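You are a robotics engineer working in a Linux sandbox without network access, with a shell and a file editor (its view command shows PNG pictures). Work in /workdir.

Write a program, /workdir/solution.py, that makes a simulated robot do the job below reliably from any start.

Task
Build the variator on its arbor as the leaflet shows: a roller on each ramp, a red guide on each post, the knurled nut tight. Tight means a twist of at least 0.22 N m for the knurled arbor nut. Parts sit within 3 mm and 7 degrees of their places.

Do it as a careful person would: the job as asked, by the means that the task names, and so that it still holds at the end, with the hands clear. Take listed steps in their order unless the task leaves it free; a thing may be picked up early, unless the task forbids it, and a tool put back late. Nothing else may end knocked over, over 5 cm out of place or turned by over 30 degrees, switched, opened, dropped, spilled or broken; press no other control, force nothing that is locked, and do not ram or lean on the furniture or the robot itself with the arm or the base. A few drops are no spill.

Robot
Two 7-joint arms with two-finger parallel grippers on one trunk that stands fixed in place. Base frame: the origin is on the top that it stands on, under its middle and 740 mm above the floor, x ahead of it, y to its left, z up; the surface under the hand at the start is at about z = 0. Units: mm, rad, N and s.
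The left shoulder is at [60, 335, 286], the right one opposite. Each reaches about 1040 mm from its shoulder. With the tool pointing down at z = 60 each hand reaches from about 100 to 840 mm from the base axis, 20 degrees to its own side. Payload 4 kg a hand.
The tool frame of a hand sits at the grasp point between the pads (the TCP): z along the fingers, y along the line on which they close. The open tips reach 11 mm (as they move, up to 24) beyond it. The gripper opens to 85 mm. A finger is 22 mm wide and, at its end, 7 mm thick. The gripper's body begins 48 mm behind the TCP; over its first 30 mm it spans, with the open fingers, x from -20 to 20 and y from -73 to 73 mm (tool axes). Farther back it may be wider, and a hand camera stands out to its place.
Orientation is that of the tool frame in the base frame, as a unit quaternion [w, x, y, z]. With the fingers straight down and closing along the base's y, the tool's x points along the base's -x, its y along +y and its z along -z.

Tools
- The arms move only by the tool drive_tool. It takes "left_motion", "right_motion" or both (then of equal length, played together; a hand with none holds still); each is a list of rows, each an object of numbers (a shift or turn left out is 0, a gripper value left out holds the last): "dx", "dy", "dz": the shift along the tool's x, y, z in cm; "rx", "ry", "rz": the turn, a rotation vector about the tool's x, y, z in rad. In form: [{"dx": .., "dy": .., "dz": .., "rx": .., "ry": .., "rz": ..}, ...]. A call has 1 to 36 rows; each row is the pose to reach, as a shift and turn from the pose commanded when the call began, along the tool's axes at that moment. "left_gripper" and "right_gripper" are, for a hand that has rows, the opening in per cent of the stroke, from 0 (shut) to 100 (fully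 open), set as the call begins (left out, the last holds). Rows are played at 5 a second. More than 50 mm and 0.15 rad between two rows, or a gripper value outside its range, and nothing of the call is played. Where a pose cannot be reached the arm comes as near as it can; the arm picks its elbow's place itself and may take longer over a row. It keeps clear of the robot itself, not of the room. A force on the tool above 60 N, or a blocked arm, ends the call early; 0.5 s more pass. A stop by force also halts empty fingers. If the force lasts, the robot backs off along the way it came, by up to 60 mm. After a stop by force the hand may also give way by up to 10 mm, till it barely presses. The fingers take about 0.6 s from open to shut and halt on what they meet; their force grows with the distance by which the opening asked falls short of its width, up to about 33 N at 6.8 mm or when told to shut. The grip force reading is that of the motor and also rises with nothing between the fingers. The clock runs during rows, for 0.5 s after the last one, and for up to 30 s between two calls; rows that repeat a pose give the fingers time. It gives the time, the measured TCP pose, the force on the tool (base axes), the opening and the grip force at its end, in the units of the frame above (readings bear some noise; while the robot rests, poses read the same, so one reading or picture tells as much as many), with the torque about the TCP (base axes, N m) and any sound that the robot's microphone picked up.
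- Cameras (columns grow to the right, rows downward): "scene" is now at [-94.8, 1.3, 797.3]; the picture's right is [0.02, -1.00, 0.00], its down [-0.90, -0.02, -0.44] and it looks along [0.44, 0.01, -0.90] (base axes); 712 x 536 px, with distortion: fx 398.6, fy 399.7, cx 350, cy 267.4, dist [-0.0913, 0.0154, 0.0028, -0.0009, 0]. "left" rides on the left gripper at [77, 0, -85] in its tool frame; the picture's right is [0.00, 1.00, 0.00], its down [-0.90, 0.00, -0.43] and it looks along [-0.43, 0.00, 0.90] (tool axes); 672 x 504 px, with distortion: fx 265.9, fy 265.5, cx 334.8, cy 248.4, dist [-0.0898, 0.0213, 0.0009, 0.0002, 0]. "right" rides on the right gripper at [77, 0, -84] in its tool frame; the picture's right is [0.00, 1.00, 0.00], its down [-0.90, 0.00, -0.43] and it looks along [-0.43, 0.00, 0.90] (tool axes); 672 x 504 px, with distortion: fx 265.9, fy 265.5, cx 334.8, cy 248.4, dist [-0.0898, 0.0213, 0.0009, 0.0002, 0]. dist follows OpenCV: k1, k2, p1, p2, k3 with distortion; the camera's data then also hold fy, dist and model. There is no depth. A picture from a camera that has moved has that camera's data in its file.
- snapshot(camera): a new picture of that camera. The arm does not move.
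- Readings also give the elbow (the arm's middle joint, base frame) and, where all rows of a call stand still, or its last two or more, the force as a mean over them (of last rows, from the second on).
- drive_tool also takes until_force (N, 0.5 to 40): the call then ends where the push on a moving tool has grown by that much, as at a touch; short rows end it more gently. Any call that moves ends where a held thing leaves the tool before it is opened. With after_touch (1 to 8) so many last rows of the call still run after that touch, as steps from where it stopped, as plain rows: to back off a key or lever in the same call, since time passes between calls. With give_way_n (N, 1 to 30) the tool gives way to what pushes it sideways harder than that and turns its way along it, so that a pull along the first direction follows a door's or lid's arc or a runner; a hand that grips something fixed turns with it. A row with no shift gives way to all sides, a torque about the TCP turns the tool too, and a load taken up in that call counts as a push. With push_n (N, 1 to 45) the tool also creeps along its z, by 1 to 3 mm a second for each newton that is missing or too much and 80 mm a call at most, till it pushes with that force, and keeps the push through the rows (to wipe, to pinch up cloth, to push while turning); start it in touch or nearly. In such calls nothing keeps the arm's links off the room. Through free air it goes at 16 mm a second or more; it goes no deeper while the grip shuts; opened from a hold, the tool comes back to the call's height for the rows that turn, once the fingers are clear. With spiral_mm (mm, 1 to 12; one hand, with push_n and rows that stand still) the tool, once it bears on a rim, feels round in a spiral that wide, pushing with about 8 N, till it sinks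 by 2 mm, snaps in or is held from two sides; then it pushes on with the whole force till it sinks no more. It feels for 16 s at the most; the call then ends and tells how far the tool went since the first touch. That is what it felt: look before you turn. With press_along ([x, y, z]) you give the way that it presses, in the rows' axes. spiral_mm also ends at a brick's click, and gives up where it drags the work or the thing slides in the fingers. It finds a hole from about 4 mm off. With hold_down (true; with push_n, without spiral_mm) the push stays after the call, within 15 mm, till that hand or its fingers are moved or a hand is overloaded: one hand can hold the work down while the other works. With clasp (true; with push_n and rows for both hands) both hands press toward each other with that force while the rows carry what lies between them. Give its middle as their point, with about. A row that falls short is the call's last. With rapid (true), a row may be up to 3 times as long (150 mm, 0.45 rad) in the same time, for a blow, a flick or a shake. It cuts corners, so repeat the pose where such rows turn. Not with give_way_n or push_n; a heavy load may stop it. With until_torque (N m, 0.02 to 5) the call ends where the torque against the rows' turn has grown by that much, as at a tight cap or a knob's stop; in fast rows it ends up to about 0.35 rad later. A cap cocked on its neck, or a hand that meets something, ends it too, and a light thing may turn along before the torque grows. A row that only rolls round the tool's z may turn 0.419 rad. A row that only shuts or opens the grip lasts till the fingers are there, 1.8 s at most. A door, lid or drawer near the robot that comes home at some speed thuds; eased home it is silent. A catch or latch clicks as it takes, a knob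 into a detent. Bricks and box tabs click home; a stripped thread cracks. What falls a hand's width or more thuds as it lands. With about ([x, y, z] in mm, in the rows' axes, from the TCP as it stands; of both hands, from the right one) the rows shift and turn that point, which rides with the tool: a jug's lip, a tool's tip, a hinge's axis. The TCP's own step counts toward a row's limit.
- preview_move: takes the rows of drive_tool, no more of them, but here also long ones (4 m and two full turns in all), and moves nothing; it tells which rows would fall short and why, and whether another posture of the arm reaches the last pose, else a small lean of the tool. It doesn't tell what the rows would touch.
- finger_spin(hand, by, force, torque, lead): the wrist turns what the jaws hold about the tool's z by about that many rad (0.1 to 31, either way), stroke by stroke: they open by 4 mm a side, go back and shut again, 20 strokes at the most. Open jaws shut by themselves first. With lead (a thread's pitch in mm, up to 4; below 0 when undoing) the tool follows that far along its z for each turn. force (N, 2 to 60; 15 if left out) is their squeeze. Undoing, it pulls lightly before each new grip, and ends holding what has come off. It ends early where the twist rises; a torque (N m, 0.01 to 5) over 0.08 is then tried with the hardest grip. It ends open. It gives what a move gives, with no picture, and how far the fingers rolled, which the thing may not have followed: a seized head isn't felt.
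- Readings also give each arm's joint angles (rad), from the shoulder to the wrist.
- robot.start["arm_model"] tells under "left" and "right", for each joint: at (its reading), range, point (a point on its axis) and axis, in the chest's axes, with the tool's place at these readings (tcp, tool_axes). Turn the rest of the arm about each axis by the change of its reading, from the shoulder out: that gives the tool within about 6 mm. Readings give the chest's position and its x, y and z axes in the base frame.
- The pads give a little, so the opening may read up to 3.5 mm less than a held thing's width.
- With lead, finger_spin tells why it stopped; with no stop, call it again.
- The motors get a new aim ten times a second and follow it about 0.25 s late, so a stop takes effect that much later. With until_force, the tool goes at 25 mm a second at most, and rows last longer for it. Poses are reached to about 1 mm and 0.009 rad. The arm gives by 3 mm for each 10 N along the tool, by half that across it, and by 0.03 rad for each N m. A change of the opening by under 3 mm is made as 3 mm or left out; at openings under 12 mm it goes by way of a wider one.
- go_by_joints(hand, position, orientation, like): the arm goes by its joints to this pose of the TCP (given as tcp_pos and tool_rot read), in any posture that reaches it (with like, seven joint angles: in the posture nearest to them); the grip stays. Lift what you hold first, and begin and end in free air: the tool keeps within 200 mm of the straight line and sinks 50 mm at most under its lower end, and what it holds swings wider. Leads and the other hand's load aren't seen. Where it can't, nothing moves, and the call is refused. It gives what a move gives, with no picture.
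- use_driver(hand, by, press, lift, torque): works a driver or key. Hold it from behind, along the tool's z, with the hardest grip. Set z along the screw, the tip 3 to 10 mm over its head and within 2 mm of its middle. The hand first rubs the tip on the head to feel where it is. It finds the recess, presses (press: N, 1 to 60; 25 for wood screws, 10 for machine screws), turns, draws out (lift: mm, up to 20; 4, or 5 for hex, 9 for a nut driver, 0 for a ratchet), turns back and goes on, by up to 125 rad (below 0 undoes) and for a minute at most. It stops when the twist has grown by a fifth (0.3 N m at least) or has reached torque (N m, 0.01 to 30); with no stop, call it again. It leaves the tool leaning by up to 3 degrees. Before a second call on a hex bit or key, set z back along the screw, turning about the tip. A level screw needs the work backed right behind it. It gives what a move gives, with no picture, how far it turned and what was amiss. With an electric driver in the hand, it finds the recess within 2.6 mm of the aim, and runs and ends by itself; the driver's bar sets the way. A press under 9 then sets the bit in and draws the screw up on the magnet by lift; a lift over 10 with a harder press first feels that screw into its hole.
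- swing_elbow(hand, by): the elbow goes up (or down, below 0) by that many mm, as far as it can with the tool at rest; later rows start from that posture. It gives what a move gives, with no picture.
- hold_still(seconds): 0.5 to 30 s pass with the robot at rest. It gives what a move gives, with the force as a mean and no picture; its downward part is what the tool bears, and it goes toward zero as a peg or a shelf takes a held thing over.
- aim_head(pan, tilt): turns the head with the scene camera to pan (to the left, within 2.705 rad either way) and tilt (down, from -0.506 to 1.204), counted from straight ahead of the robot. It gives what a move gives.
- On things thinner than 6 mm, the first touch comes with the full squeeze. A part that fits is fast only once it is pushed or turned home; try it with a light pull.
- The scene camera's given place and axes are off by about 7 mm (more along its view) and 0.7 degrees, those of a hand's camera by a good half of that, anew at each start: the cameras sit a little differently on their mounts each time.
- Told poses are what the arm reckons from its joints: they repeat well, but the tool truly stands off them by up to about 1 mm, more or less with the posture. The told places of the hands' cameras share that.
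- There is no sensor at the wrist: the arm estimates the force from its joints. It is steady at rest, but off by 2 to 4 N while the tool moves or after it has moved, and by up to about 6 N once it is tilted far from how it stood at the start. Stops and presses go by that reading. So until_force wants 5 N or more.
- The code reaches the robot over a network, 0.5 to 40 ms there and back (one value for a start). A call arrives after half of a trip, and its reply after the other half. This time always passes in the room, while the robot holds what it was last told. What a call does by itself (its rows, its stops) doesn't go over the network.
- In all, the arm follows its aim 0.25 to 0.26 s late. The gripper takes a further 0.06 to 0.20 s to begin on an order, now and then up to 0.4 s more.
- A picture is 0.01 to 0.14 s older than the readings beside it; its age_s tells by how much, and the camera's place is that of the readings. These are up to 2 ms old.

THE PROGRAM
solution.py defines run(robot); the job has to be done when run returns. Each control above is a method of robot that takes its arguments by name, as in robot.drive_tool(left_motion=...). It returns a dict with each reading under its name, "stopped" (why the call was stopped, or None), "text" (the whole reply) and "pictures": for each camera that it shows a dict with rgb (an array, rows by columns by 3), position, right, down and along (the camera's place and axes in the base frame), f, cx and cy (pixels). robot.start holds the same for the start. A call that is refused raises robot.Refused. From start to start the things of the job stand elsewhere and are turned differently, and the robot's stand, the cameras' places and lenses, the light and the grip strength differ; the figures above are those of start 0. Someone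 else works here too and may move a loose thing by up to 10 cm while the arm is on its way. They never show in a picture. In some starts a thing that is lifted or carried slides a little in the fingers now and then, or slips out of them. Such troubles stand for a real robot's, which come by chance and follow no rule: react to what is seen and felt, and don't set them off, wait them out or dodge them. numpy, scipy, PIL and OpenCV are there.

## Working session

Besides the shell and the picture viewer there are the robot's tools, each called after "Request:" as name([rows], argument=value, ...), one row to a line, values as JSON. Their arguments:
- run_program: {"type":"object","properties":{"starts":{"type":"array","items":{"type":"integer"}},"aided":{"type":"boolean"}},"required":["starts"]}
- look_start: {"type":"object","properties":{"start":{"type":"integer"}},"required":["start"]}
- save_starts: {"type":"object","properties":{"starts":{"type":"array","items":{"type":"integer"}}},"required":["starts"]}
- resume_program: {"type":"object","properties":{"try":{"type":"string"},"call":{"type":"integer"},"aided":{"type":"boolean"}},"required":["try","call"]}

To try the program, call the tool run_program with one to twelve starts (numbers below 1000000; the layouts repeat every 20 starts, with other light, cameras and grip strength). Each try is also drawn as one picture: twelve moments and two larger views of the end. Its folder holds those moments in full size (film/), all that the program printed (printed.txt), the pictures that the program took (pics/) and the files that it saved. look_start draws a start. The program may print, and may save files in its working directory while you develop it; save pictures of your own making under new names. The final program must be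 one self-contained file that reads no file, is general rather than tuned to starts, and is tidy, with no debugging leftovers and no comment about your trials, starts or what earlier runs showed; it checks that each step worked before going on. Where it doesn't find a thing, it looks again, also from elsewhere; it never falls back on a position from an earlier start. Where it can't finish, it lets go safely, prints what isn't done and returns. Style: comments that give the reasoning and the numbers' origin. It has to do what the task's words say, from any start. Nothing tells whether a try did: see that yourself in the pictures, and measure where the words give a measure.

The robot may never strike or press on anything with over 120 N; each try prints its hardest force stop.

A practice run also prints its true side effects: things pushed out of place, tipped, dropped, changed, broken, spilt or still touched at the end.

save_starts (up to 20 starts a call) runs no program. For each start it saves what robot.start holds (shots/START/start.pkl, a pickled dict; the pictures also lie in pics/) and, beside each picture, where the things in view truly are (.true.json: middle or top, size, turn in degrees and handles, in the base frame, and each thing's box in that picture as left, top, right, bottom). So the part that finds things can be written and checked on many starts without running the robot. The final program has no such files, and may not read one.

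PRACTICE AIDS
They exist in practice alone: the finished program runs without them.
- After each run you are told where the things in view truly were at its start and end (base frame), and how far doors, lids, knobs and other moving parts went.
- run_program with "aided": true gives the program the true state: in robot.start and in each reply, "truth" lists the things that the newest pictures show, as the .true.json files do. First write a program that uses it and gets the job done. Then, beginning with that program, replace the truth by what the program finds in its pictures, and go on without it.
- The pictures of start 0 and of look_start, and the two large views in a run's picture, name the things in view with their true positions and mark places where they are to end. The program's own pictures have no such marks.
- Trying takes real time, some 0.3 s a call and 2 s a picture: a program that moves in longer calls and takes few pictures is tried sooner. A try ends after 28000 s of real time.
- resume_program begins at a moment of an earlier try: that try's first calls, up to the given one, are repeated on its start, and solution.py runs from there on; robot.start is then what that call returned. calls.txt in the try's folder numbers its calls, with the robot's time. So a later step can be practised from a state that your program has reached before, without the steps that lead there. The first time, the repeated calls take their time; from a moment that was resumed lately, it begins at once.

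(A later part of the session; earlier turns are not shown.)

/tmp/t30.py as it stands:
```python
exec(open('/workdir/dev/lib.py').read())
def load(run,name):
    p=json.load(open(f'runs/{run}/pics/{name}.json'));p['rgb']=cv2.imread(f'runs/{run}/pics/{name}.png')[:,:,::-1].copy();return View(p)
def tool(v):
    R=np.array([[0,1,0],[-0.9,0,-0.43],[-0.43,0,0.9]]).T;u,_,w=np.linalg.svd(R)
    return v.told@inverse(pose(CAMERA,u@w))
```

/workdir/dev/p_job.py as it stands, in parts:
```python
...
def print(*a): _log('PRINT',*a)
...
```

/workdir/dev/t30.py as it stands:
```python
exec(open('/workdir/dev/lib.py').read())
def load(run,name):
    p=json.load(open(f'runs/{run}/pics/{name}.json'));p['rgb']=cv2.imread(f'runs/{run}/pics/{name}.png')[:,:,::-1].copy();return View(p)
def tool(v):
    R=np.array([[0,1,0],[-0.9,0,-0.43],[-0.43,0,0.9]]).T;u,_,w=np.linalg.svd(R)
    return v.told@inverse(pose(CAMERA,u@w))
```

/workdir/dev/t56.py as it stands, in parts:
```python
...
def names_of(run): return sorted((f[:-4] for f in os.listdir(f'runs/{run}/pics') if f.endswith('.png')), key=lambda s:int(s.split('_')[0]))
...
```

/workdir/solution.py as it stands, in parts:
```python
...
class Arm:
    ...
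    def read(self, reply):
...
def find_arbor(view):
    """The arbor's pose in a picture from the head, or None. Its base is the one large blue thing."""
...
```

Request:
run_program(starts=[260,261,262,263,264,265,266,267,268,269])

```text
start 260: the program ran to its end; ended at 995 s after 711 calls; force stops 0; side effects: none; picture: runs/061_start260/film.png
truly, at the start (base frame, mm): brass spacer middle [265.0, 230.0, 23.0], turned -90.0 degrees; drive boss middle [188.0, 66.0, 17.0], turned 124.0 degrees; variator pulley middle [395.0, 280.0, 33.0], turned -90.0 degrees; roller weight middle [255.0, -40.0, 21.0], turned -90.0 degrees; roller weight middle [255.0, -95.0, 21.0], turned -90.0 degrees; roller weight middle [255.0, -150.0, 21.0], turned -90.0 degrees; roller weight middle [310.0, -40.0, 21.0], turned -90.0 degrees; roller weight middle [310.0, -95.0, 21.0], turned -90.0 degrees; roller weight middle [310.0, -150.0, 21.0], turned -90.0 degrees; ramp plate middle [415.0, -80.0, 26.0], turned -90.0 degrees; slide guide middle [213.0, -167.0, 21.0], turned 121.0 degrees; slide guide middle [363.0, -280.0, 6.0], turned -138.0 degrees; slide guide middle [433.0, -236.0, 21.0], turned -19.0 degrees; arbor washer middle [435.0, -185.0, 22.0], turned -90.0 degrees; knurled arbor nut middle [156.0, 203.0, 8.0], turned 162.0 degrees; variator arbor middle [360.0, 90.0, 63.0], turned -90.0 degrees
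truly, at the end (base frame, mm): variator pulley middle [360.0, 91.0, 77.0], turned -92.0 degrees; ramp plate middle [360.0, 90.0, 96.0], turned -92.0 degrees; slide guide middle [322.0, 92.0, 93.0], turned 178.0 degrees; slide guide middle [380.0, 124.0, 93.0], turned 58.0 degrees; slide guide middle [378.0, 57.0, 93.0], turned -63.0 degrees; arbor washer middle [360.0, 90.0, 103.0], turned -86.0 degrees; knurled arbor nut middle [360.0, 90.0, 112.0], turned 155.0 degrees
The variator is built and its nut is tight.

start 261: the program ran to its end; ended at 1010 s after 771 calls; force stops 0; side effects: none; picture: runs/061_start261/film.png
truly, at the start (base frame, mm): brass spacer middle [265.0, 230.0, 23.0], turned -90.0 degrees; drive boss middle [192.0, 7.0, 17.0], turned -36.0 degrees; variator pulley middle [395.0, 280.0, 33.0], turned -90.0 degrees; roller weight middle [255.0, -40.0, 21.0], turned -90.0 degrees; roller weight middle [255.0, -95.0, 21.0], turned -90.0 degrees; roller weight middle [255.0, -150.0, 21.0], turned -90.0 degrees; roller weight middle [310.0, -40.0, 21.0], turned -90.0 degrees; roller weight middle [310.0, -95.0, 21.0], turned -90.0 degrees; roller weight middle [310.0, -150.0, 21.0], turned -90.0 degrees; ramp plate middle [415.0, -80.0, 26.0], turned -90.0 degrees; slide guide middle [164.0, -210.0, 9.0], turned 81.0 degrees; slide guide middle [380.0, -185.0, 21.0], turned -80.0 degrees; slide guide middle [329.0, -244.0, 21.0], turned 124.0 degrees; arbor washer middle [435.0, -185.0, 22.0], turned -90.0 degrees; knurled arbor nut middle [165.0, 311.0, 8.0], turned 173.0 degrees; variator arbor middle [360.0, 90.0, 63.0], turned -90.0 degrees
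truly, at the end (base frame, mm): variator pulley middle [360.0, 91.0, 77.0], turned -89.0 degrees; ramp plate middle [361.0, 90.0, 96.0], turned -89.0 degrees; slide guide middle [323.0, 89.0, 93.0], turned -179.0 degrees; slide guide middle [380.0, 58.0, 93.0], turned -59.0 degrees; slide guide middle [379.0, 123.0, 93.0], turned 61.0 degrees; knurled arbor nut middle [360.0, 90.0, 112.0], turned 90.0 degrees
no clear way for the right arm
the right arm cannot get down to the nut that way
no clear way for the right arm
The variator is built and its nut is tight.

start 262: the program ran to its end; ended at 1047 s after 773 calls; force stops 0; side effects: none; picture: runs/061_start262/film.png
truly, at the start (base frame, mm): brass spacer middle [265.0, 280.0, 23.0], turned -90.0 degrees; drive boss middle [179.0, 144.0, 12.0], turned 86.0 degrees; variator pulley middle [395.0, 330.0, 33.0], turned -90.0 degrees; roller weight middle [255.0, 10.0, 21.0], turned -90.0 degrees; roller weight middle [255.0, -45.0, 21.0], turned -90.0 degrees; roller weight middle [255.0, -100.0, 21.0], turned -90.0 degrees; roller weight middle [310.0, 10.0, 21.0], turned -90.0 degrees; roller weight middle [310.0, -45.0, 21.0], turned -90.0 degrees; roller weight middle [310.0, -100.0, 21.0], turned -90.0 degrees; ramp plate middle [415.0, -30.0, 26.0], turned -90.0 degrees; slide guide middle [283.0, -197.0, 21.0], turned -130.0 degrees; slide guide middle [341.0, -197.0, 21.0], turned 125.0 degrees; slide guide middle [489.0, -135.0, 21.0], turned 136.0 degrees; arbor washer middle [435.0, -135.0, 22.0], turned -90.0 degrees; knurled arbor nut middle [199.0, 415.0, 14.0], turned 25.0 degrees; variator leaflet middle [613.0, 101.0, 133.0], turned -91.0 degrees
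truly, at the end (base frame, mm): variator pulley middle [360.0, 140.0, 77.0], turned -89.0 degrees; ramp plate middle [360.0, 140.0, 96.0], turned -90.0 degrees; slide guide middle [380.0, 106.0, 93.0], turned -60.0 degrees; slide guide middle [379.0, 172.0, 93.0], turned 60.0 degrees; slide guide middle [322.0, 140.0, 93.0], turned -179.0 degrees; arbor washer middle [360.0, 139.0, 103.0], turned -73.0 degrees; knurled arbor nut middle [360.0, 140.0, 112.0], turned -119.0 degrees
The variator is built and its nut is tight.

start 263: the program ran to its end; ended at 992 s after 766 calls; force stops 0; side effects: none; picture: runs/061_start263/film.png
truly, at the start (base frame, mm): brass spacer middle [265.0, 230.0, 23.0], turned -90.0 degrees; drive boss middle [238.0, 180.0, 29.0], turned 121.0 degrees; variator pulley middle [356.0, 227.0, 33.0], turned -90.0 degrees; roller weight middle [255.0, -40.0, 21.0], turned -90.0 degrees; roller weight middle [255.0, -95.0, 21.0], turned -90.0 degrees; roller weight middle [255.0, -150.0, 21.0], turned -90.0 degrees; roller weight middle [310.0, -40.0, 21.0], turned -90.0 degrees; roller weight middle [310.0, -95.0, 21.0], turned -90.0 degrees; roller weight middle [310.0, -150.0, 21.0], turned -90.0 degrees; ramp plate middle [415.0, -80.0, 26.0], turned -90.0 degrees; slide guide middle [185.0, 103.0, 9.0], turned 47.0 degrees; slide guide middle [453.0, -226.0, 21.0], turned -85.0 degrees; slide guide middle [472.0, -274.0, 9.0], turned 5.0 degrees; arbor washer middle [435.0, -185.0, 22.0], turned -90.0 degrees; knurled arbor nut middle [286.0, 417.0, 20.0], turned 100.0 degrees; variator leaflet middle [610.0, 132.0, 133.0], turned -89.0 degrees
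truly, at the end (base frame, mm): variator pulley middle [361.0, 90.0, 77.0], turned -93.0 degrees; ramp plate middle [361.0, 90.0, 96.0], turned -93.0 degrees; slide guide middle [382.0, 123.0, 93.0], turned 57.0 degrees; slide guide middle [323.0, 92.0, 93.0], turned 177.0 degrees; slide guide middle [378.0, 56.0, 93.0], turned -63.0 degrees; arbor washer middle [361.0, 90.0, 103.0], turned -52.0 degrees; knurled arbor nut middle [360.0, 90.0, 112.0], turned 31.0 degrees
the ramp plate has slipped out of the fingers
The ramp plate is not where it was; looking round there.
The variator is built and its nut is tight.

start 264: the program ran to its end; ended at 1235 s after 895 calls; force stops 0; side effects: none; picture: runs/061_start264/film.png
truly, at the start (base frame, mm): brass spacer middle [265.0, 230.0, 23.0], turned -90.0 degrees; drive boss middle [177.0, 141.0, 12.0], turned -90.0 degrees; variator pulley middle [395.0, 280.0, 33.0], turned -90.0 degrees; roller weight middle [255.0, -40.0, 21.0], turned -90.0 degrees; roller weight middle [255.0, -95.0, 21.0], turned -90.0 degrees; roller weight middle [255.0, -150.0, 21.0], turned -90.0 degrees; roller weight middle [310.0, -40.0, 21.0], turned -90.0 degrees; roller weight middle [310.0, -95.0, 21.0], turned -90.0 degrees; roller weight middle [310.0, -150.0, 21.0], turned -90.0 degrees; ramp plate middle [415.0, -80.0, 26.0], turned -90.0 degrees; slide guide middle [176.0, -204.0, 6.0], turned -146.0 degrees; slide guide middle [338.0, -181.0, 21.0], turned 78.0 degrees; slide guide middle [397.0, -200.0, 21.0], turned -77.0 degrees; arbor washer middle [435.0, -185.0, 22.0], turned -90.0 degrees; knurled arbor nut middle [264.0, 290.0, 20.0], turned -71.0 degrees; variator leaflet middle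 [607.0, 20.0, 133.0], turned -91.0 degrees
truly, at the end (base frame, mm): variator pulley middle [361.0, 91.0, 77.0], turned -90.0 degrees; ramp plate middle [361.0, 90.0, 96.0], turned -90.0 degrees; slide guide middle [380.0, 124.0, 93.0], turned 60.0 degrees; slide guide middle [323.0, 91.0, 93.0], turned 180.0 degrees; slide guide middle [380.0, 57.0, 93.0], turned -60.0 degrees; knurled arbor nut middle [360.0, 90.0, 112.0], turned -92.0 degrees
the spacer has slipped out of the fingers
The spacer is not where it was; looking round there.
the guide has slipped out of the fingers
The guide is not where it was; looking round there.
the guide has slid in the fingers
The variator is built and its nut is tight.

start 265: the program ran to its end; ended at 1019 s after 740 calls; force stops 0; side effects: none; picture: runs/061_start265/film.png
truly, at the start (base frame, mm): brass spacer middle [265.0, 230.0, 23.0], turned -90.0 degrees; drive boss middle [237.0, 335.0, 29.0], turned 71.0 degrees; variator pulley middle [395.0, 280.0, 33.0], turned -90.0 degrees; roller weight middle [255.0, -40.0, 21.0], turned -90.0 degrees; roller weight middle [255.0, -95.0, 21.0], turned -90.0 degrees; roller weight middle [255.0, -150.0, 21.0], turned -90.0 degrees; roller weight middle [310.0, -40.0, 21.0], turned -90.0 degrees; roller weight middle [310.0, -95.0, 21.0], turned -90.0 degrees; roller weight middle [310.0, -150.0, 21.0], turned -90.0 degrees; ramp plate middle [415.0, -80.0, 26.0], turned -90.0 degrees; slide guide middle [195.0, -266.0, 9.0], turned 120.0 degrees; slide guide middle [362.0, -273.0, 9.0], turned -89.0 degrees; slide guide middle [296.0, -243.0, 21.0], turned -34.0 degrees; arbor washer middle [435.0, -185.0, 22.0], turned -90.0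 degrees; knurled arbor nut middle [192.0, 225.0, 8.0], turned -58.0 degrees; variator leaflet middle [619.0, 120.0, 133.0], turned -91.0 degrees
truly, at the end (base frame, mm): variator pulley middle [361.0, 90.0, 77.0], turned -90.0 degrees; ramp plate middle [360.0, 90.0, 96.0], turned -90.0 degrees; slide guide middle [323.0, 90.0, 93.0], turned -178.0 degrees; slide guide middle [380.0, 124.0, 93.0], turned 60.0 degrees; slide guide middle [380.0, 57.0, 93.0], turned -60.0 degrees; arbor washer middle [361.0, 90.0, 103.0], turned -87.0 degrees; knurled arbor nut middle [360.0, 90.0, 112.0], turned -17.0 degrees
The variator is built and its nut is tight.

start 266: the program ran to its end; ended at 890 s after 681 calls; force stops 0; side effects: none; picture: runs/061_start266/film.png
truly, at the start (base frame, mm): brass spacer middle [265.0, 230.0, 23.0], turned -90.0 degrees; drive boss middle [271.0, 38.0, 29.0], turned -147.0 degrees; variator pulley middle [395.0, 280.0, 33.0], turned -90.0 degrees; roller weight middle [255.0, -40.0, 21.0], turned -90.0 degrees; roller weight middle [255.0, -95.0, 21.0], turned -90.0 degrees; roller weight middle [255.0, -150.0, 21.0], turned -90.0 degrees; roller weight middle [310.0, -40.0, 21.0], turned -90.0 degrees; roller weight middle [310.0, -95.0, 21.0], turned -90.0 degrees; roller weight middle [310.0, -150.0, 21.0], turned -90.0 degrees; ramp plate middle [415.0, -80.0, 26.0], turned -90.0 degrees; slide guide middle [223.0, -272.0, 9.0], turned 111.0 degrees; slide guide middle [337.0, -183.0, 21.0], turned -56.0 degrees; slide guide middle [382.0, -279.0, 9.0], turned -177.0 degrees; arbor washer middle [435.0, -185.0, 22.0], turned -90.0 degrees; knurled arbor nut middle [243.0, 390.0, 20.0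], turned -109.0 degrees; variator leaflet middle [600.0, 90.0, 133.0], turned -90.0 degrees
truly, at the end (base frame, mm): variator pulley middle [361.0, 90.0, 77.0], turned -89.0 degrees; ramp plate middle [361.0, 90.0, 96.0], turned -89.0 degrees; slide guide middle [323.0, 90.0, 93.0], turned -179.0 degrees; slide guide middle [381.0, 57.0, 93.0], turned -59.0 degrees; slide guide middle [379.0, 124.0, 93.0], turned 61.0 degrees; knurled arbor nut middle [360.0, 91.0, 112.0], turned 168.0 degrees
The variator is built and its nut is tight.

start 267: the program ran to its end; ended at 1277 s after 913 calls; force stops 0; side effects: none; picture: runs/061_start267/film.png
truly, at the start (base frame, mm): brass spacer middle [215.0, 180.0, 23.0], turned -90.0 degrees; drive boss middle [216.0, 129.0, 29.0], turned 54.0 degrees; variator pulley middle [345.0, 230.0, 33.0], turned -90.0 degrees; roller weight middle [205.0, -90.0, 21.0], turned -90.0 degrees; roller weight middle [205.0, -145.0, 21.0], turned -90.0 degrees; roller weight middle [205.0, -200.0, 21.0], turned -90.0 degrees; roller weight middle [260.0, -90.0, 21.0], turned -90.0 degrees; roller weight middle [260.0, -145.0, 21.0], turned -90.0 degrees; roller weight middle [260.0, -200.0, 21.0], turned -90.0 degrees; ramp plate middle [365.0, -130.0, 26.0], turned -90.0 degrees; slide guide middle [142.0, -290.0, 9.0], turned -102.0 degrees; slide guide middle [341.0, -297.0, 21.0], turned -20.0 degrees; slide guide middle [467.0, -226.0, 9.0], turned 80.0 degrees; arbor washer middle [385.0, -235.0, 22.0], turned -90.0 degrees; knurled arbor nut middle [173.0, 305.0, 20.0], turned -3.0 degrees; variator leaflet middle [563.0, 66.0, 133.0], turned -92.0 degrees
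truly, at the end (base frame, mm): variator pulley middle [310.0, 41.0, 77.0], turned -88.0 degrees; ramp plate middle [311.0, 40.0, 96.0], turned -89.0 degrees; slide guide middle [330.0, 8.0, 93.0], turned -59.0 degrees; slide guide middle [329.0, 74.0, 93.0], turned 62.0 degrees; slide guide middle [272.0, 40.0, 93.0], turned -178.0 degrees; knurled arbor nut middle [310.0, 40.0, 112.0], turned 34.0 degrees
the roller has slipped out of the fingers
the ramp plate has slipped out of the fingers
The ramp plate is not where it was; looking round there.
the guide has slipped out of the fingers
The guide is not where it was; looking round there.
the guide has slid in the fingers
The variator is built and its nut is tight.

start 268: the program ran to its end; ended at 993 s after 749 calls; force stops 0; side effects: none; picture: runs/061_start268/film.png
truly, at the start (base frame, mm): brass spacer middle [265.0, 230.0, 23.0], turned -90.0 degrees; drive boss middle [251.0, 346.0, 29.0], turned 38.0 degrees; variator pulley middle [395.0, 280.0, 33.0], turned -90.0 degrees; roller weight middle [255.0, -40.0, 21.0], turned -90.0 degrees; roller weight middle [255.0, -95.0, 21.0], turned -90.0 degrees; roller weight middle [255.0, -150.0, 21.0], turned -90.0 degrees; roller weight middle [310.0, -40.0, 21.0], turned -90.0 degrees; roller weight middle [310.0, -95.0, 21.0], turned -90.0 degrees; roller weight middle [310.0, -150.0, 21.0], turned -90.0 degrees; ramp plate middle [415.0, -80.0, 26.0], turned -90.0 degrees; slide guide middle [257.0, 0.0, 21.0], turned 75.0 degrees; slide guide middle [373.0, -170.0, 21.0], turned 65.0 degrees; slide guide middle [441.0, -241.0, 21.0], turned 61.0 degrees; arbor washer middle [435.0, -185.0, 22.0], turned -90.0 degrees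; knurled arbor nut middle [184.0, 221.0, 8.0], turned 154.0 degrees; variator leaflet middle [600.0, 90.0, 133.0], turned -90.0 degrees
truly, at the end (base frame, mm): brass spacer middle [360.0, 91.0, 54.0], turned -103.0 degrees; drive boss middle [360.0, 91.0, 73.0], turned 23.0 degrees; variator pulley middle [360.0, 91.0, 77.0], turned -90.0 degrees; roller weight middle [360.0, 116.0, 77.0], turned -92.0 degrees; ramp plate middle [360.0, 90.0, 96.0], turned -90.0 degrees; slide guide middle [322.0, 91.0, 93.0], turned 179.0 degrees; slide guide middle [379.0, 57.0, 93.0], turned -61.0 degrees; slide guide middle [380.0, 124.0, 93.0], turned 59.0 degrees; knurled arbor nut middle [360.0, 90.0, 112.0], turned 179.0 degrees
The variator is built and its nut is tight.

start 269: the program ran to its end; ended at 1140 s after 847 calls; force stops 0; side effects: none; picture: runs/061_start269/film.png
truly, at the start (base frame, mm): brass spacer middle [215.0, 230.0, 23.0], turned -90.0 degrees; drive boss middle [128.0, 295.0, 12.0], turned -91.0 degrees; variator pulley middle [345.0, 280.0, 33.0], turned -90.0 degrees; roller weight middle [205.0, -40.0, 21.0], turned -90.0 degrees; roller weight middle [205.0, -95.0, 21.0], turned -90.0 degrees; roller weight middle [205.0, -150.0, 21.0], turned -90.0 degrees; roller weight middle [260.0, -40.0, 21.0], turned -90.0 degrees; roller weight middle [260.0, -95.0, 21.0], turned -90.0 degrees; roller weight middle [260.0, -150.0, 21.0], turned -90.0 degrees; ramp plate middle [365.0, -80.0, 26.0], turned -90.0 degrees; slide guide middle [175.0, -8.0, 21.0], turned -81.0 degrees; slide guide middle [288.0, -278.0, 9.0], turned 92.0 degrees; slide guide middle [337.0, -175.0, 21.0], turned -151.0 degrees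; arbor washer middle [385.0, -185.0, 22.0], turned -90.0 degrees; knurled arbor nut middle [137.0, 338.0, 8.0], turned -175.0 degrees; variator leaflet middle [563.0, 144.0, 133.0], turned -90.0 degrees
truly, at the end (base frame, mm): variator pulley middle [310.0, 90.0, 77.0], turned -90.0 degrees; ramp plate middle [310.0, 91.0, 96.0], turned -90.0 degrees; slide guide middle [329.0, 124.0, 93.0], turned 59.0 degrees; slide guide middle [273.0, 90.0, 93.0], turned -180.0 degrees; slide guide middle [329.0, 57.0, 93.0], turned -60.0 degrees; knurled arbor nut middle [310.0, 90.0, 112.0], turned -179.0 degrees
the right arm cannot get down to the drive boss that way
the roller has slipped out of the fingers
The roller is not where it was; looking round there.
The variator is built and its nut is tight.
```

```bash
cd /workdir && cmp solution.py /tmp/final_061.py && echo same && wc -l solution.py && ls && cat /tmp/t74.py && cat /tmp/t61.py
```

```text
same
2254 solution.py
build.py
dev
pics
resume.py
resume2.py
runs
shots
solution.py
src
start0
truths.txt
exec(open('/tmp/t56.py').read())
run=sys.argv[1];N=names_of(run)
a,b=int(sys.argv[2]),int(sys.argv[3])
N=[n for n in N if a<=int(n.split('_')[0])<=b];print(N)
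I=[]
for n in N[:20]:
    im=cv2.resize(load(run,n).rgb,(384,288));cv2.putText(im,n,(4,16),0,0.6,(0,255,255),2);I.append(im)
while len(I)%5: I.append(I[0]*0)
cam.save('a.png',np.vstack([np.hstack(I[i:i+5]) for i in range(0,len(I),5)]))
exec(open('/tmp/t56.py').read())
run=sys.argv[1];N=[n for n in names_of(run) if 'scene' not in n][-6:];S=[n for n in names_of(run) if 'scene' in n][-2:]
I=[cv2.resize(load(run,n).rgb,(420,315)) for n in N+S]
cam.save('a.png',np.vstack([np.hstack(I[:4]),np.hstack(I[4:])]))
```

```bash
cd /workdir && cat /tmp/t56.py; ls runs | tail -14; d=$(ls -d runs/061* | head -1); ls $d; ls $d/pics | head -150 | tr '\n' ' '; cat $d/printed.txt | head -40; head -20 $d/calls.txt
```

```text
exec(open('/tmp/t30.py').read())
import os,time
class Fake:
    def __init__(s,k): s.start=pickle.load(open(f'shots/{k}/start.pkl','rb'))
    def preview_move(s,**k): return {}
def names_of(run): return sorted((f[:-4] for f in os.listdir(f'runs/{run}/pics') if f.endswith('.png')), key=lambda s:int(s.split('_')[0]))
def bench_of(run):
    """bench with arbor, leaflet and camera mounts worked out from a final run's pictures"""
    b=Bench(Fake(int(run.split('start')[1])%20));N=names_of(run);f=f'/tmp/b_{run}.pkl'
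    if not os.path.exists(f):
        v=load(run,[n for n in N if 'scene' in n][1]);A=find_arbor(v)
        ruler=fit(BOARD,A,[v],(3,3,15,.01,.01,.02),6);L=find_leaflet(v,ruler);F={}
        for h in('right','left'):
            views=[];fix=np.eye(4)
            for n in [n for n in N if h in n][1:9]:
                view=load(run,n);view.hand=[(fingers(85),tool(view))];view.pose=view.told@fix
                near=steps(15 if views else 39,1.5)
                score,seen=search(ARBOR,[A@spin(z=y) for y in steps(.04,.02)],grid(near,near,[0]),[view],1.5)[0]
                if score>.12:
                    fix,A=adjust(views+[view],[A]*len(views)+[seen],fix,A);views.append(view)
            views=[v for v in views if match(ARBOR,A,[v])>.35]
            F[h],A=adjust(views,[A]*len(views),fix,A)
        pickle.dump((A,L,F,ruler),open(f,'wb'))
    A,L,F,b.ruler=pickle.load(open(f,'rb'));b.arbor=b.board=A;b.leaflet=A@L
    for a in b.arms: a.fix=F[a.name]
    def V(n,w=85):
        v=load(run,n);v.hand=[(fingers(w),tool(v))];v.pose=v.told@F[n.split('_')[1]];return v
    return b,V
def seat_all(b,k):
    for p in b.parts[:k]: p.pose=free_seats(b,p.kind)[0]@shift(-1.3*(p.kind is ROLLER));p.fitted=True
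_truth=lambda *a:''
058_start258
058_start259
059_start255
060_start255
061_start260
061_start261
061_start262
061_start263
061_start264
061_start265
061_start266
061_start267
061_start268
061_start269
calls.txt
film
film.png
pics
printed.txt
solution.py
000_left.json 000_left.png 000_right.json 000_right.png 000_scene.json 000_scene.png 010_scene.json 010_scene.png 014_right.json 014_right.png 017_right.json 017_right.png 020_right.json 020_right.png 024_right.json 024_right.png 027_right.json 027_right.png 031_right.json 031_right.png 034_right.json 034_right.png 038_right.json 038_right.png 041_right.json 041_right.png 045_right.json 045_right.png 048_right.json 048_right.png 051_right.json 051_right.png 055_right.json 055_right.png 061_left.json 061_left.png 064_left.json 064_left.png 067_left.json 067_left.png 071_left.json 071_left.png 074_left.json 074_left.png 078_left.json 078_left.png 081_left.json 081_left.png 085_left.json 085_left.png 089_left.json 089_left.png 092_left.json 092_left.png 095_left.json 095_left.png 099_left.json 099_left.png 102_left.json 102_left.png 103_scene.json 103_scene.png 106_left.json 106_left.png 109_left.json 109_left.png 112_left.json 112_left.png 121_right.json 121_right.png 129_right.json 129_right.png 136_scene.json 136_scene.png 139_right.json 139_right.png 142_right.json 142_right.png 145_right.json 145_right.png 146_scene.json 146_scene.png 149_right.json 149_right.png 152_right.json 152_right.png 155_right.json 155_right.png 160_right.json 160_right.png 167_right.json 167_right.png 174_scene.json 174_scene.png 177_right.json 177_right.png 180_right.json 180_right.png 183_right.json 183_right.png 184_scene.json 184_scene.png 187_right.json 187_right.png 190_right.json 190_right.png 193_right.json 193_right.png 197_right.json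 197_right.png 205_right.json 205_right.png 212_scene.json 212_scene.png 215_right.json 215_right.png 218_right.json 218_right.png 221_right.json 221_right.png 222_scene.json 222_scene.png 225_right.json 225_right.png 228_right.json 228_right.png 231_right.json 231_right.png 235_right.json 235_right.png 243_right.json 243_right.png 248_right.json 248_right.png 255_scene.json 255_scene.png 258_right.json 258_right.png 261_right.json 261_right.png 264_right.json 264_right.png 265_scene.json 265_scene.png 268_right.json 268_right.png 271_right.json 271_right.png 274_right.json 274_right.png The variator is built and its nut is tight.
1 0.1 s preview_move
2 4.5 s drive_tool
3 8.8 s drive_tool
4 8.8 s preview_move
5 13.2 s drive_tool
6 17.6 s drive_tool
7 18.7 s aim_head
8 18.7 s snapshot
9 19.5 s preview_move
10 24.5 s drive_tool
11 24.5 s snapshot
12 24.7 s preview_move
13 26.2 s drive_tool
14 26.2 s snapshot
15 26.5 s preview_move
16 28.4 s drive_tool
17 28.4 s snapshot
18 28.7 s preview_move
19 31.2 s drive_tool
20 31.2 s snapshot
```

View /workdir/runs/061_start267/film.png

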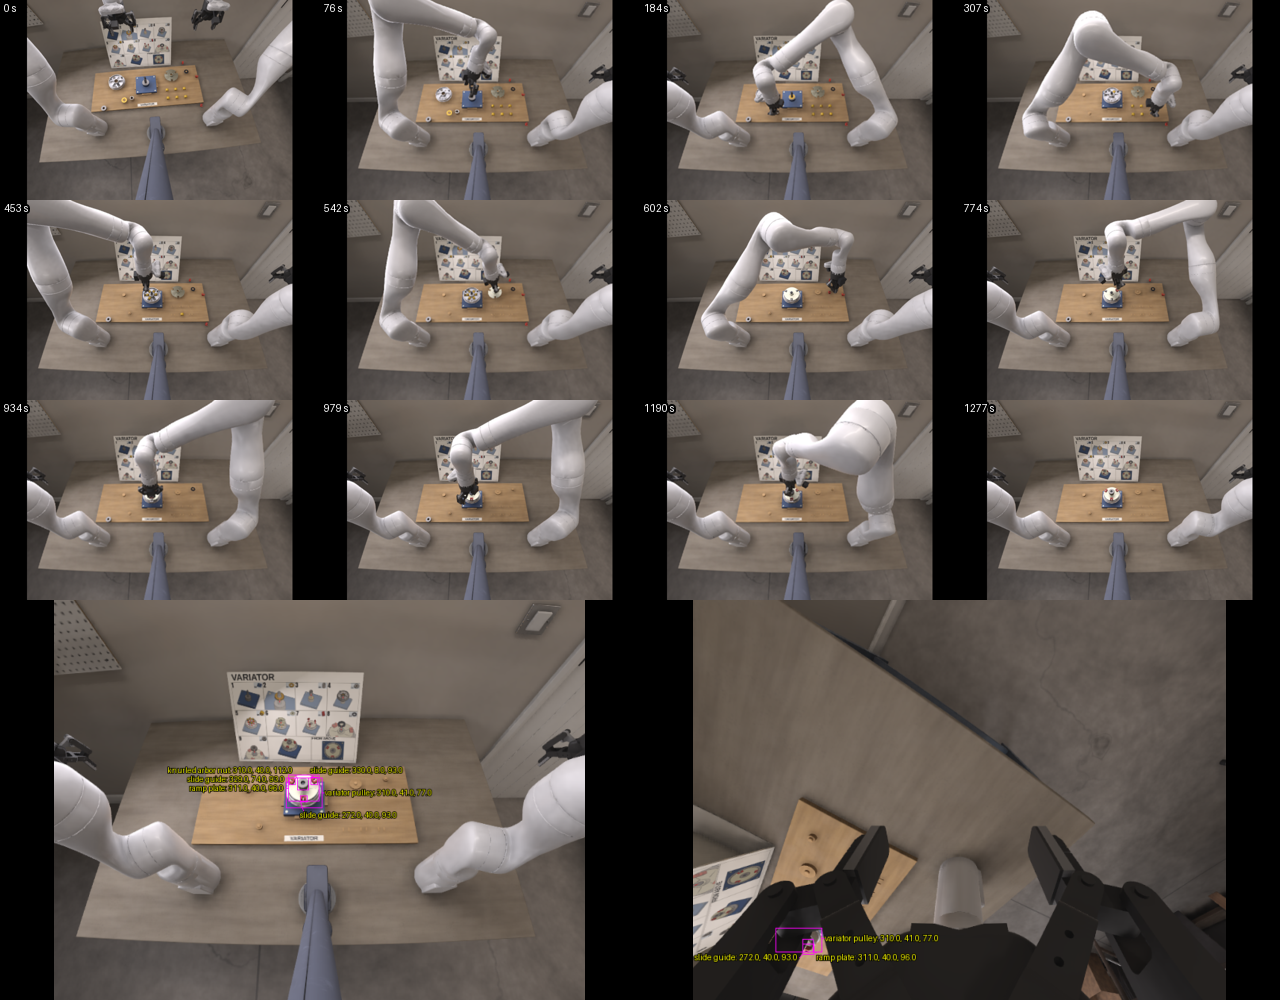

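```bash
cd /workdir && ls runs/061_start267/film; cat runs/061_start267/pics/010_scene.json 2>/dev/null | head -40; grep -n "^def \|^class " solution.py | tail -70; sed -n '/^def run/,$p' solution.py
```

```text
00_0s.png
01_76s.png
02_184s.png
03_307s.png
04_453s.png
05_542s.png
06_602s.png
07_774s.png
08_934s.png
09_979s.png
10_1190s.png
11_1277s.png
{"position": [-93.1, -0.1, 798.8], "right": [-0.0019, -1.0, 0.0], "down": [-0.8907, 0.0016, -0.4546], "along": [0.4546, -0.0008, -0.8907], "f": 354.7, "cx": 350.0, "cy": 267.4, "fy": 355.8, "dist": [-0.0913, 0.0154, 0.0028, -0.0009, 0], "model": "radial", "age_s": 0.042}66:def heading(v):
70:def slant(axis):
75:def apart(A, B):
80:def grid(*axes):
84:def steps(reach, step):
92:class Shape:
208:def ring(inner, outer, height, bevel=0.0):
219:def pulley_shape():
236:def plate_shape():
250:def guide_shape():
269:def arbor_shape():
280:def board_shape():
286:def leaflet_shape():
308:def fingertip(width):
316:def fingers(width):
333:def hand_points(width):
343:def hand_corners(width):
354:def yaws(count, period=2 * PI):
358:def tilts(*rings):
363:def grips(width, height, frames, lean, depths, offsets=(0,)):
373:class Kind:
457:class View:
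547:def sample(image, pixels, how=cv2.INTER_LINEAR):
552:def visible_edges(shape, T, view, others=()):
565:def agreement(view, pixels, normals, blur):
572:def match(shape, T, views, others=()):
586:def search(shape, poses, offsets, views, blur, others=()):
605:def edge_offsets(view, pixels, normals, reach):
621:def edge_equations(shape, T, view, reach, others=()):
636:def fit(shape, T, views, slack, reach=3.0, others=(), axes=np.eye(3)):
656:class Miss(Exception):
664:def blend(A, B, share):
670:def differ(A, B):
675:class Arm:
848:class Part:
859:class Bench:
995:def blobs(mask, least=4):
1001:def find_arbor(view):
1015:def find_outline(shape, view, frame, places, slack):
1023:def find_leaflet(view, board):
1029:def find_board(view, board):
1043:def adjust(views, guesses, fix, arbor):
1073:def calibrate(bench, arm):
1102:def right_colour(kind, T, views, others):
1117:def hub_is_down(T, views):
1123:def in_plain_view(shape, T, views, others):
1128:def identify(bench, part, poses, views, reach, rise):
1174:def propped(bench, part, views):
1197:def seen_beside(bench, shape, T, view):
1209:def common_turn(bench, parts, views):
1228:def track_stack(bench, views, newcomer=None):
1248:class Survey:
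1345:class Finder:
1498:class Stuck(Miss):
1502:def nearest_twin(kind, T, seat):
1511:def seats(bench, kind):
1525:def free_seats(bench, kind):
1530:def wedged(bench, part):
1536:def on_axis(grip):
1541:def way_out(tool):
1546:class Station:
1611:def cheapest(choices):
1628:def reach_for(bench, part, holds, lean, play):
1640:def shoves(bench, part):
1660:def page_turn(bench, arm, spots):
1680:def ease_of_regrip(bench, kind, turn, spot):
1692:def goals(bench, part, spots):
1731:class Plan:
1777:class Job:
2247:def run(robot):
def run(robot):
    job = Job(robot)
    if job.persist(job.get_bearings, 3):
        job.build()
    job.persist(job.set_down, 4)
    job.persist(job.clear_hands, 3)
    undone = [part.kind.name for part in job.bench.parts if not part.fitted]
    print("Not fitted: " + ", ".join(undone) if undone else "The variator is built and its nut is tight.")
```

```bash
cd /workdir && cat > /tmp/t90.py <<'E'
exec(open('/tmp/t56.py').read())
import json
def proj(j,P):
    R=np.array([j['right'],j['down'],j['along']]);q=(np.atleast_2d(P)-np.array(j['position']))@R.T
    K=np.array([[j['f'],0,j['cx']],[0,j['fy'],j['cy']],[0,0,1.]])
    return cv2.projectPoints(q.astype(float),np.zeros(3),np.zeros(3),K,np.array(j['dist'],float))[0][:,0],q[:,2]
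I=[]
for s in range(260,270):
    run=f'061_start{s}';N=names_of(run)
    A=find_arbor(load(run,[n for n in N if 'scene' in n][1]));c=np.array([A[0,3],A[1,3],82.])
    best=[]
    for n in N:
        if 'scene' in n: continue
        j=json.load(open(f'runs/{run}/pics/{n}.json'));p,z=proj(j,c);u,v=p[0];z=z[0]
        if not 60<z<300: continue
        r=int(j['f']*62/z);u=int(u);v=int(v)
        if u-r<0 or v-r<0 or u+r>672 or v+r>400: continue
        im=cv2.imread(f'runs/{run}/pics/{n}.png')[v-r:v+r,u-r:u+r];im=cv2.resize(im,(320,320),interpolation=cv2.INTER_CUBIC)
        h=cv2.cvtColor(im,cv2.COLOR_BGR2HSV);yy,xx=np.mgrid[:320,:320];rr=np.hypot(xx-160,yy-160)
        m=(h[...,0]>15)&(h[...,0]<35)&(h[...,1]>110)&(rr<100)&(rr>35)
        white=((h[...,1]<60)&(rr<110)).mean()
        if m.sum()>1500 and white>.1: best.append((n,im,m.sum()))
    n,im,k=best[-1];print(s,[(b[0],int(b[2])) for b in best[-5:]])
    cv2.putText(im,f'{s} {n}',(4,16),0,0.6,(0,0,255),2);I.append(im)
cv2.imwrite('pics/rollers_061.png',np.vstack([np.hstack(I[:5]),np.hstack(I[5:])]))
E
python /tmp/t90.py; for s in $(seq 260 269); do cmp runs/061_start$s/solution.py solution.py; echo "--$s"; cat runs/061_start$s/printed.txt; done
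```

```text
260 [('439_right', 5926), ('449_right', 6928), ('452_right', 7750), ('455_right', 7048), ('476_right', 2880)]
261 [('412_right', 3158), ('433_right', 5296), ('443_right', 4272), ('446_right', 3936), ('449_right', 3726)]
262 [('469_left', 6865), ('479_left', 8124), ('482_left', 8553), ('485_left', 8492), ('506_left', 1806)]
263 [('423_right', 5279), ('444_right', 6347), ('454_right', 5752), ('457_right', 7038), ('460_right', 7037)]
264 [('538_left', 8167), ('547_left', 8964), ('550_left', 8660), ('553_left', 8593), ('574_left', 1774)]
265 [('449_right', 6348), ('459_right', 7835), ('462_right', 7546), ('465_right', 7020), ('486_right', 2888)]
266 [('428_right', 5785), ('438_right', 6863), ('441_right', 6773), ('444_right', 6317), ('465_right', 1844)]
267 [('483_left', 7894), ('511_left', 4263), ('520_left', 7786), ('523_left', 8159), ('544_left', 1625)]
268 [('474_right', 5489), ('495_right', 5649), ('525_right', 6694), ('528_right', 7196), ('531_right', 6985)]
269 [('563_right', 6599), ('572_right', 9125), ('575_right', 9850), ('578_right', 9022), ('599_right', 1964)]
--260
The variator is built and its nut is tight.
--261
no clear way for the right arm
the right arm cannot get down to the nut that way
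no clear way for the right arm
The variator is built and its nut is tight.
--262
The variator is built and its nut is tight.
--263
the ramp plate has slipped out of the fingers
The ramp plate is not where it was; looking round there.
The variator is built and its nut is tight.
--264
the spacer has slipped out of the fingers
The spacer is not where it was; looking round there.
the guide has slipped out of the fingers
The guide is not where it was; looking round there.
the guide has slid in the fingers
The variator is built and its nut is tight.
--265
The variator is built and its nut is tight.
--266
The variator is built and its nut is tight.
--267
the roller has slipped out of the fingers
the ramp plate has slipped out of the fingers
The ramp plate is not where it was; looking round there.
the guide has slipped out of the fingers
The guide is not where it was; looking round there.
the guide has slid in the fingers
The variator is built and its nut is tight.
--268
The variator is built and its nut is tight.
--269
the right arm cannot get down to the drive boss that way
the roller has slipped out of the fingers
The roller is not where it was; looking round there.
The variator is built and its nut is tight.
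```

```bash
cd /workdir && sed -i 's/n,im,k=best\[-1\]/n,im,k=[b for b in best if b[2]>3500][-1]/' /tmp/t90.py && python /tmp/t90.py >/dev/null
```

```text
(no output)
```

View /workdir/pics/rollers_061.png

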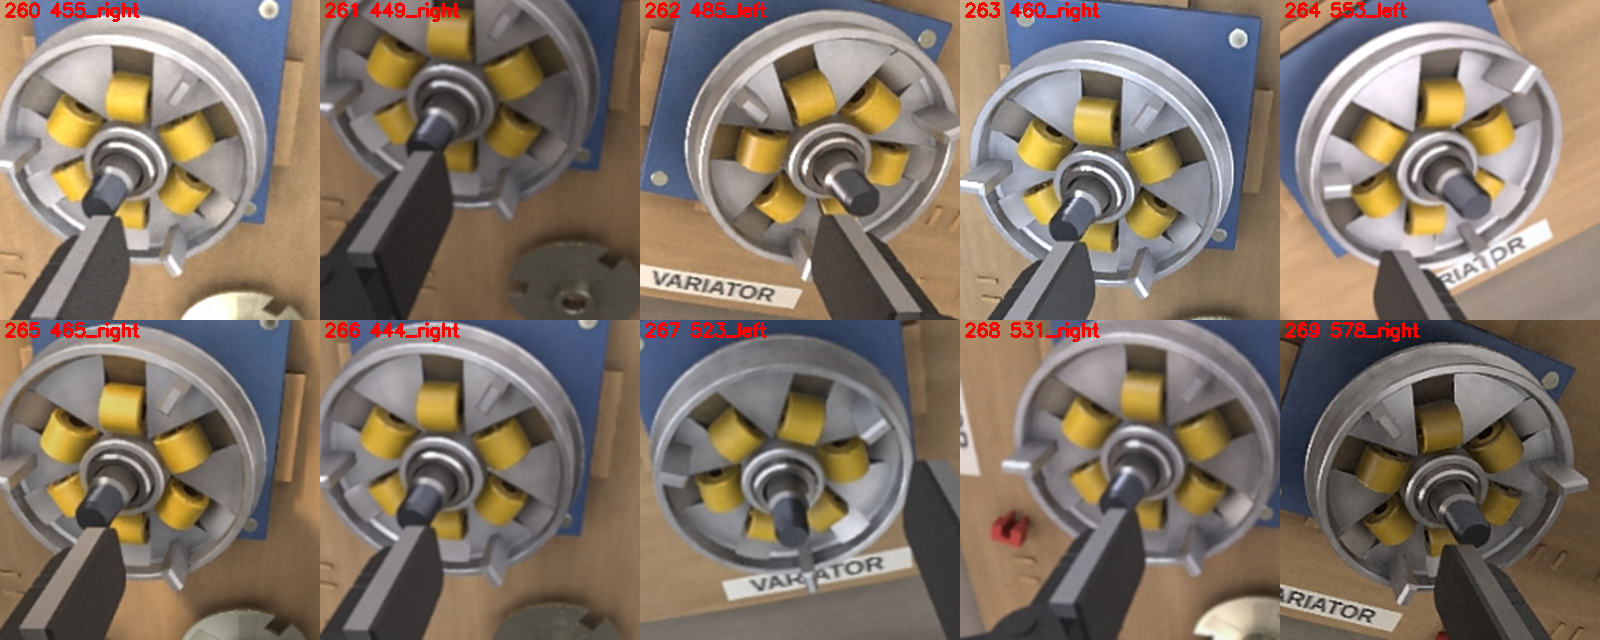

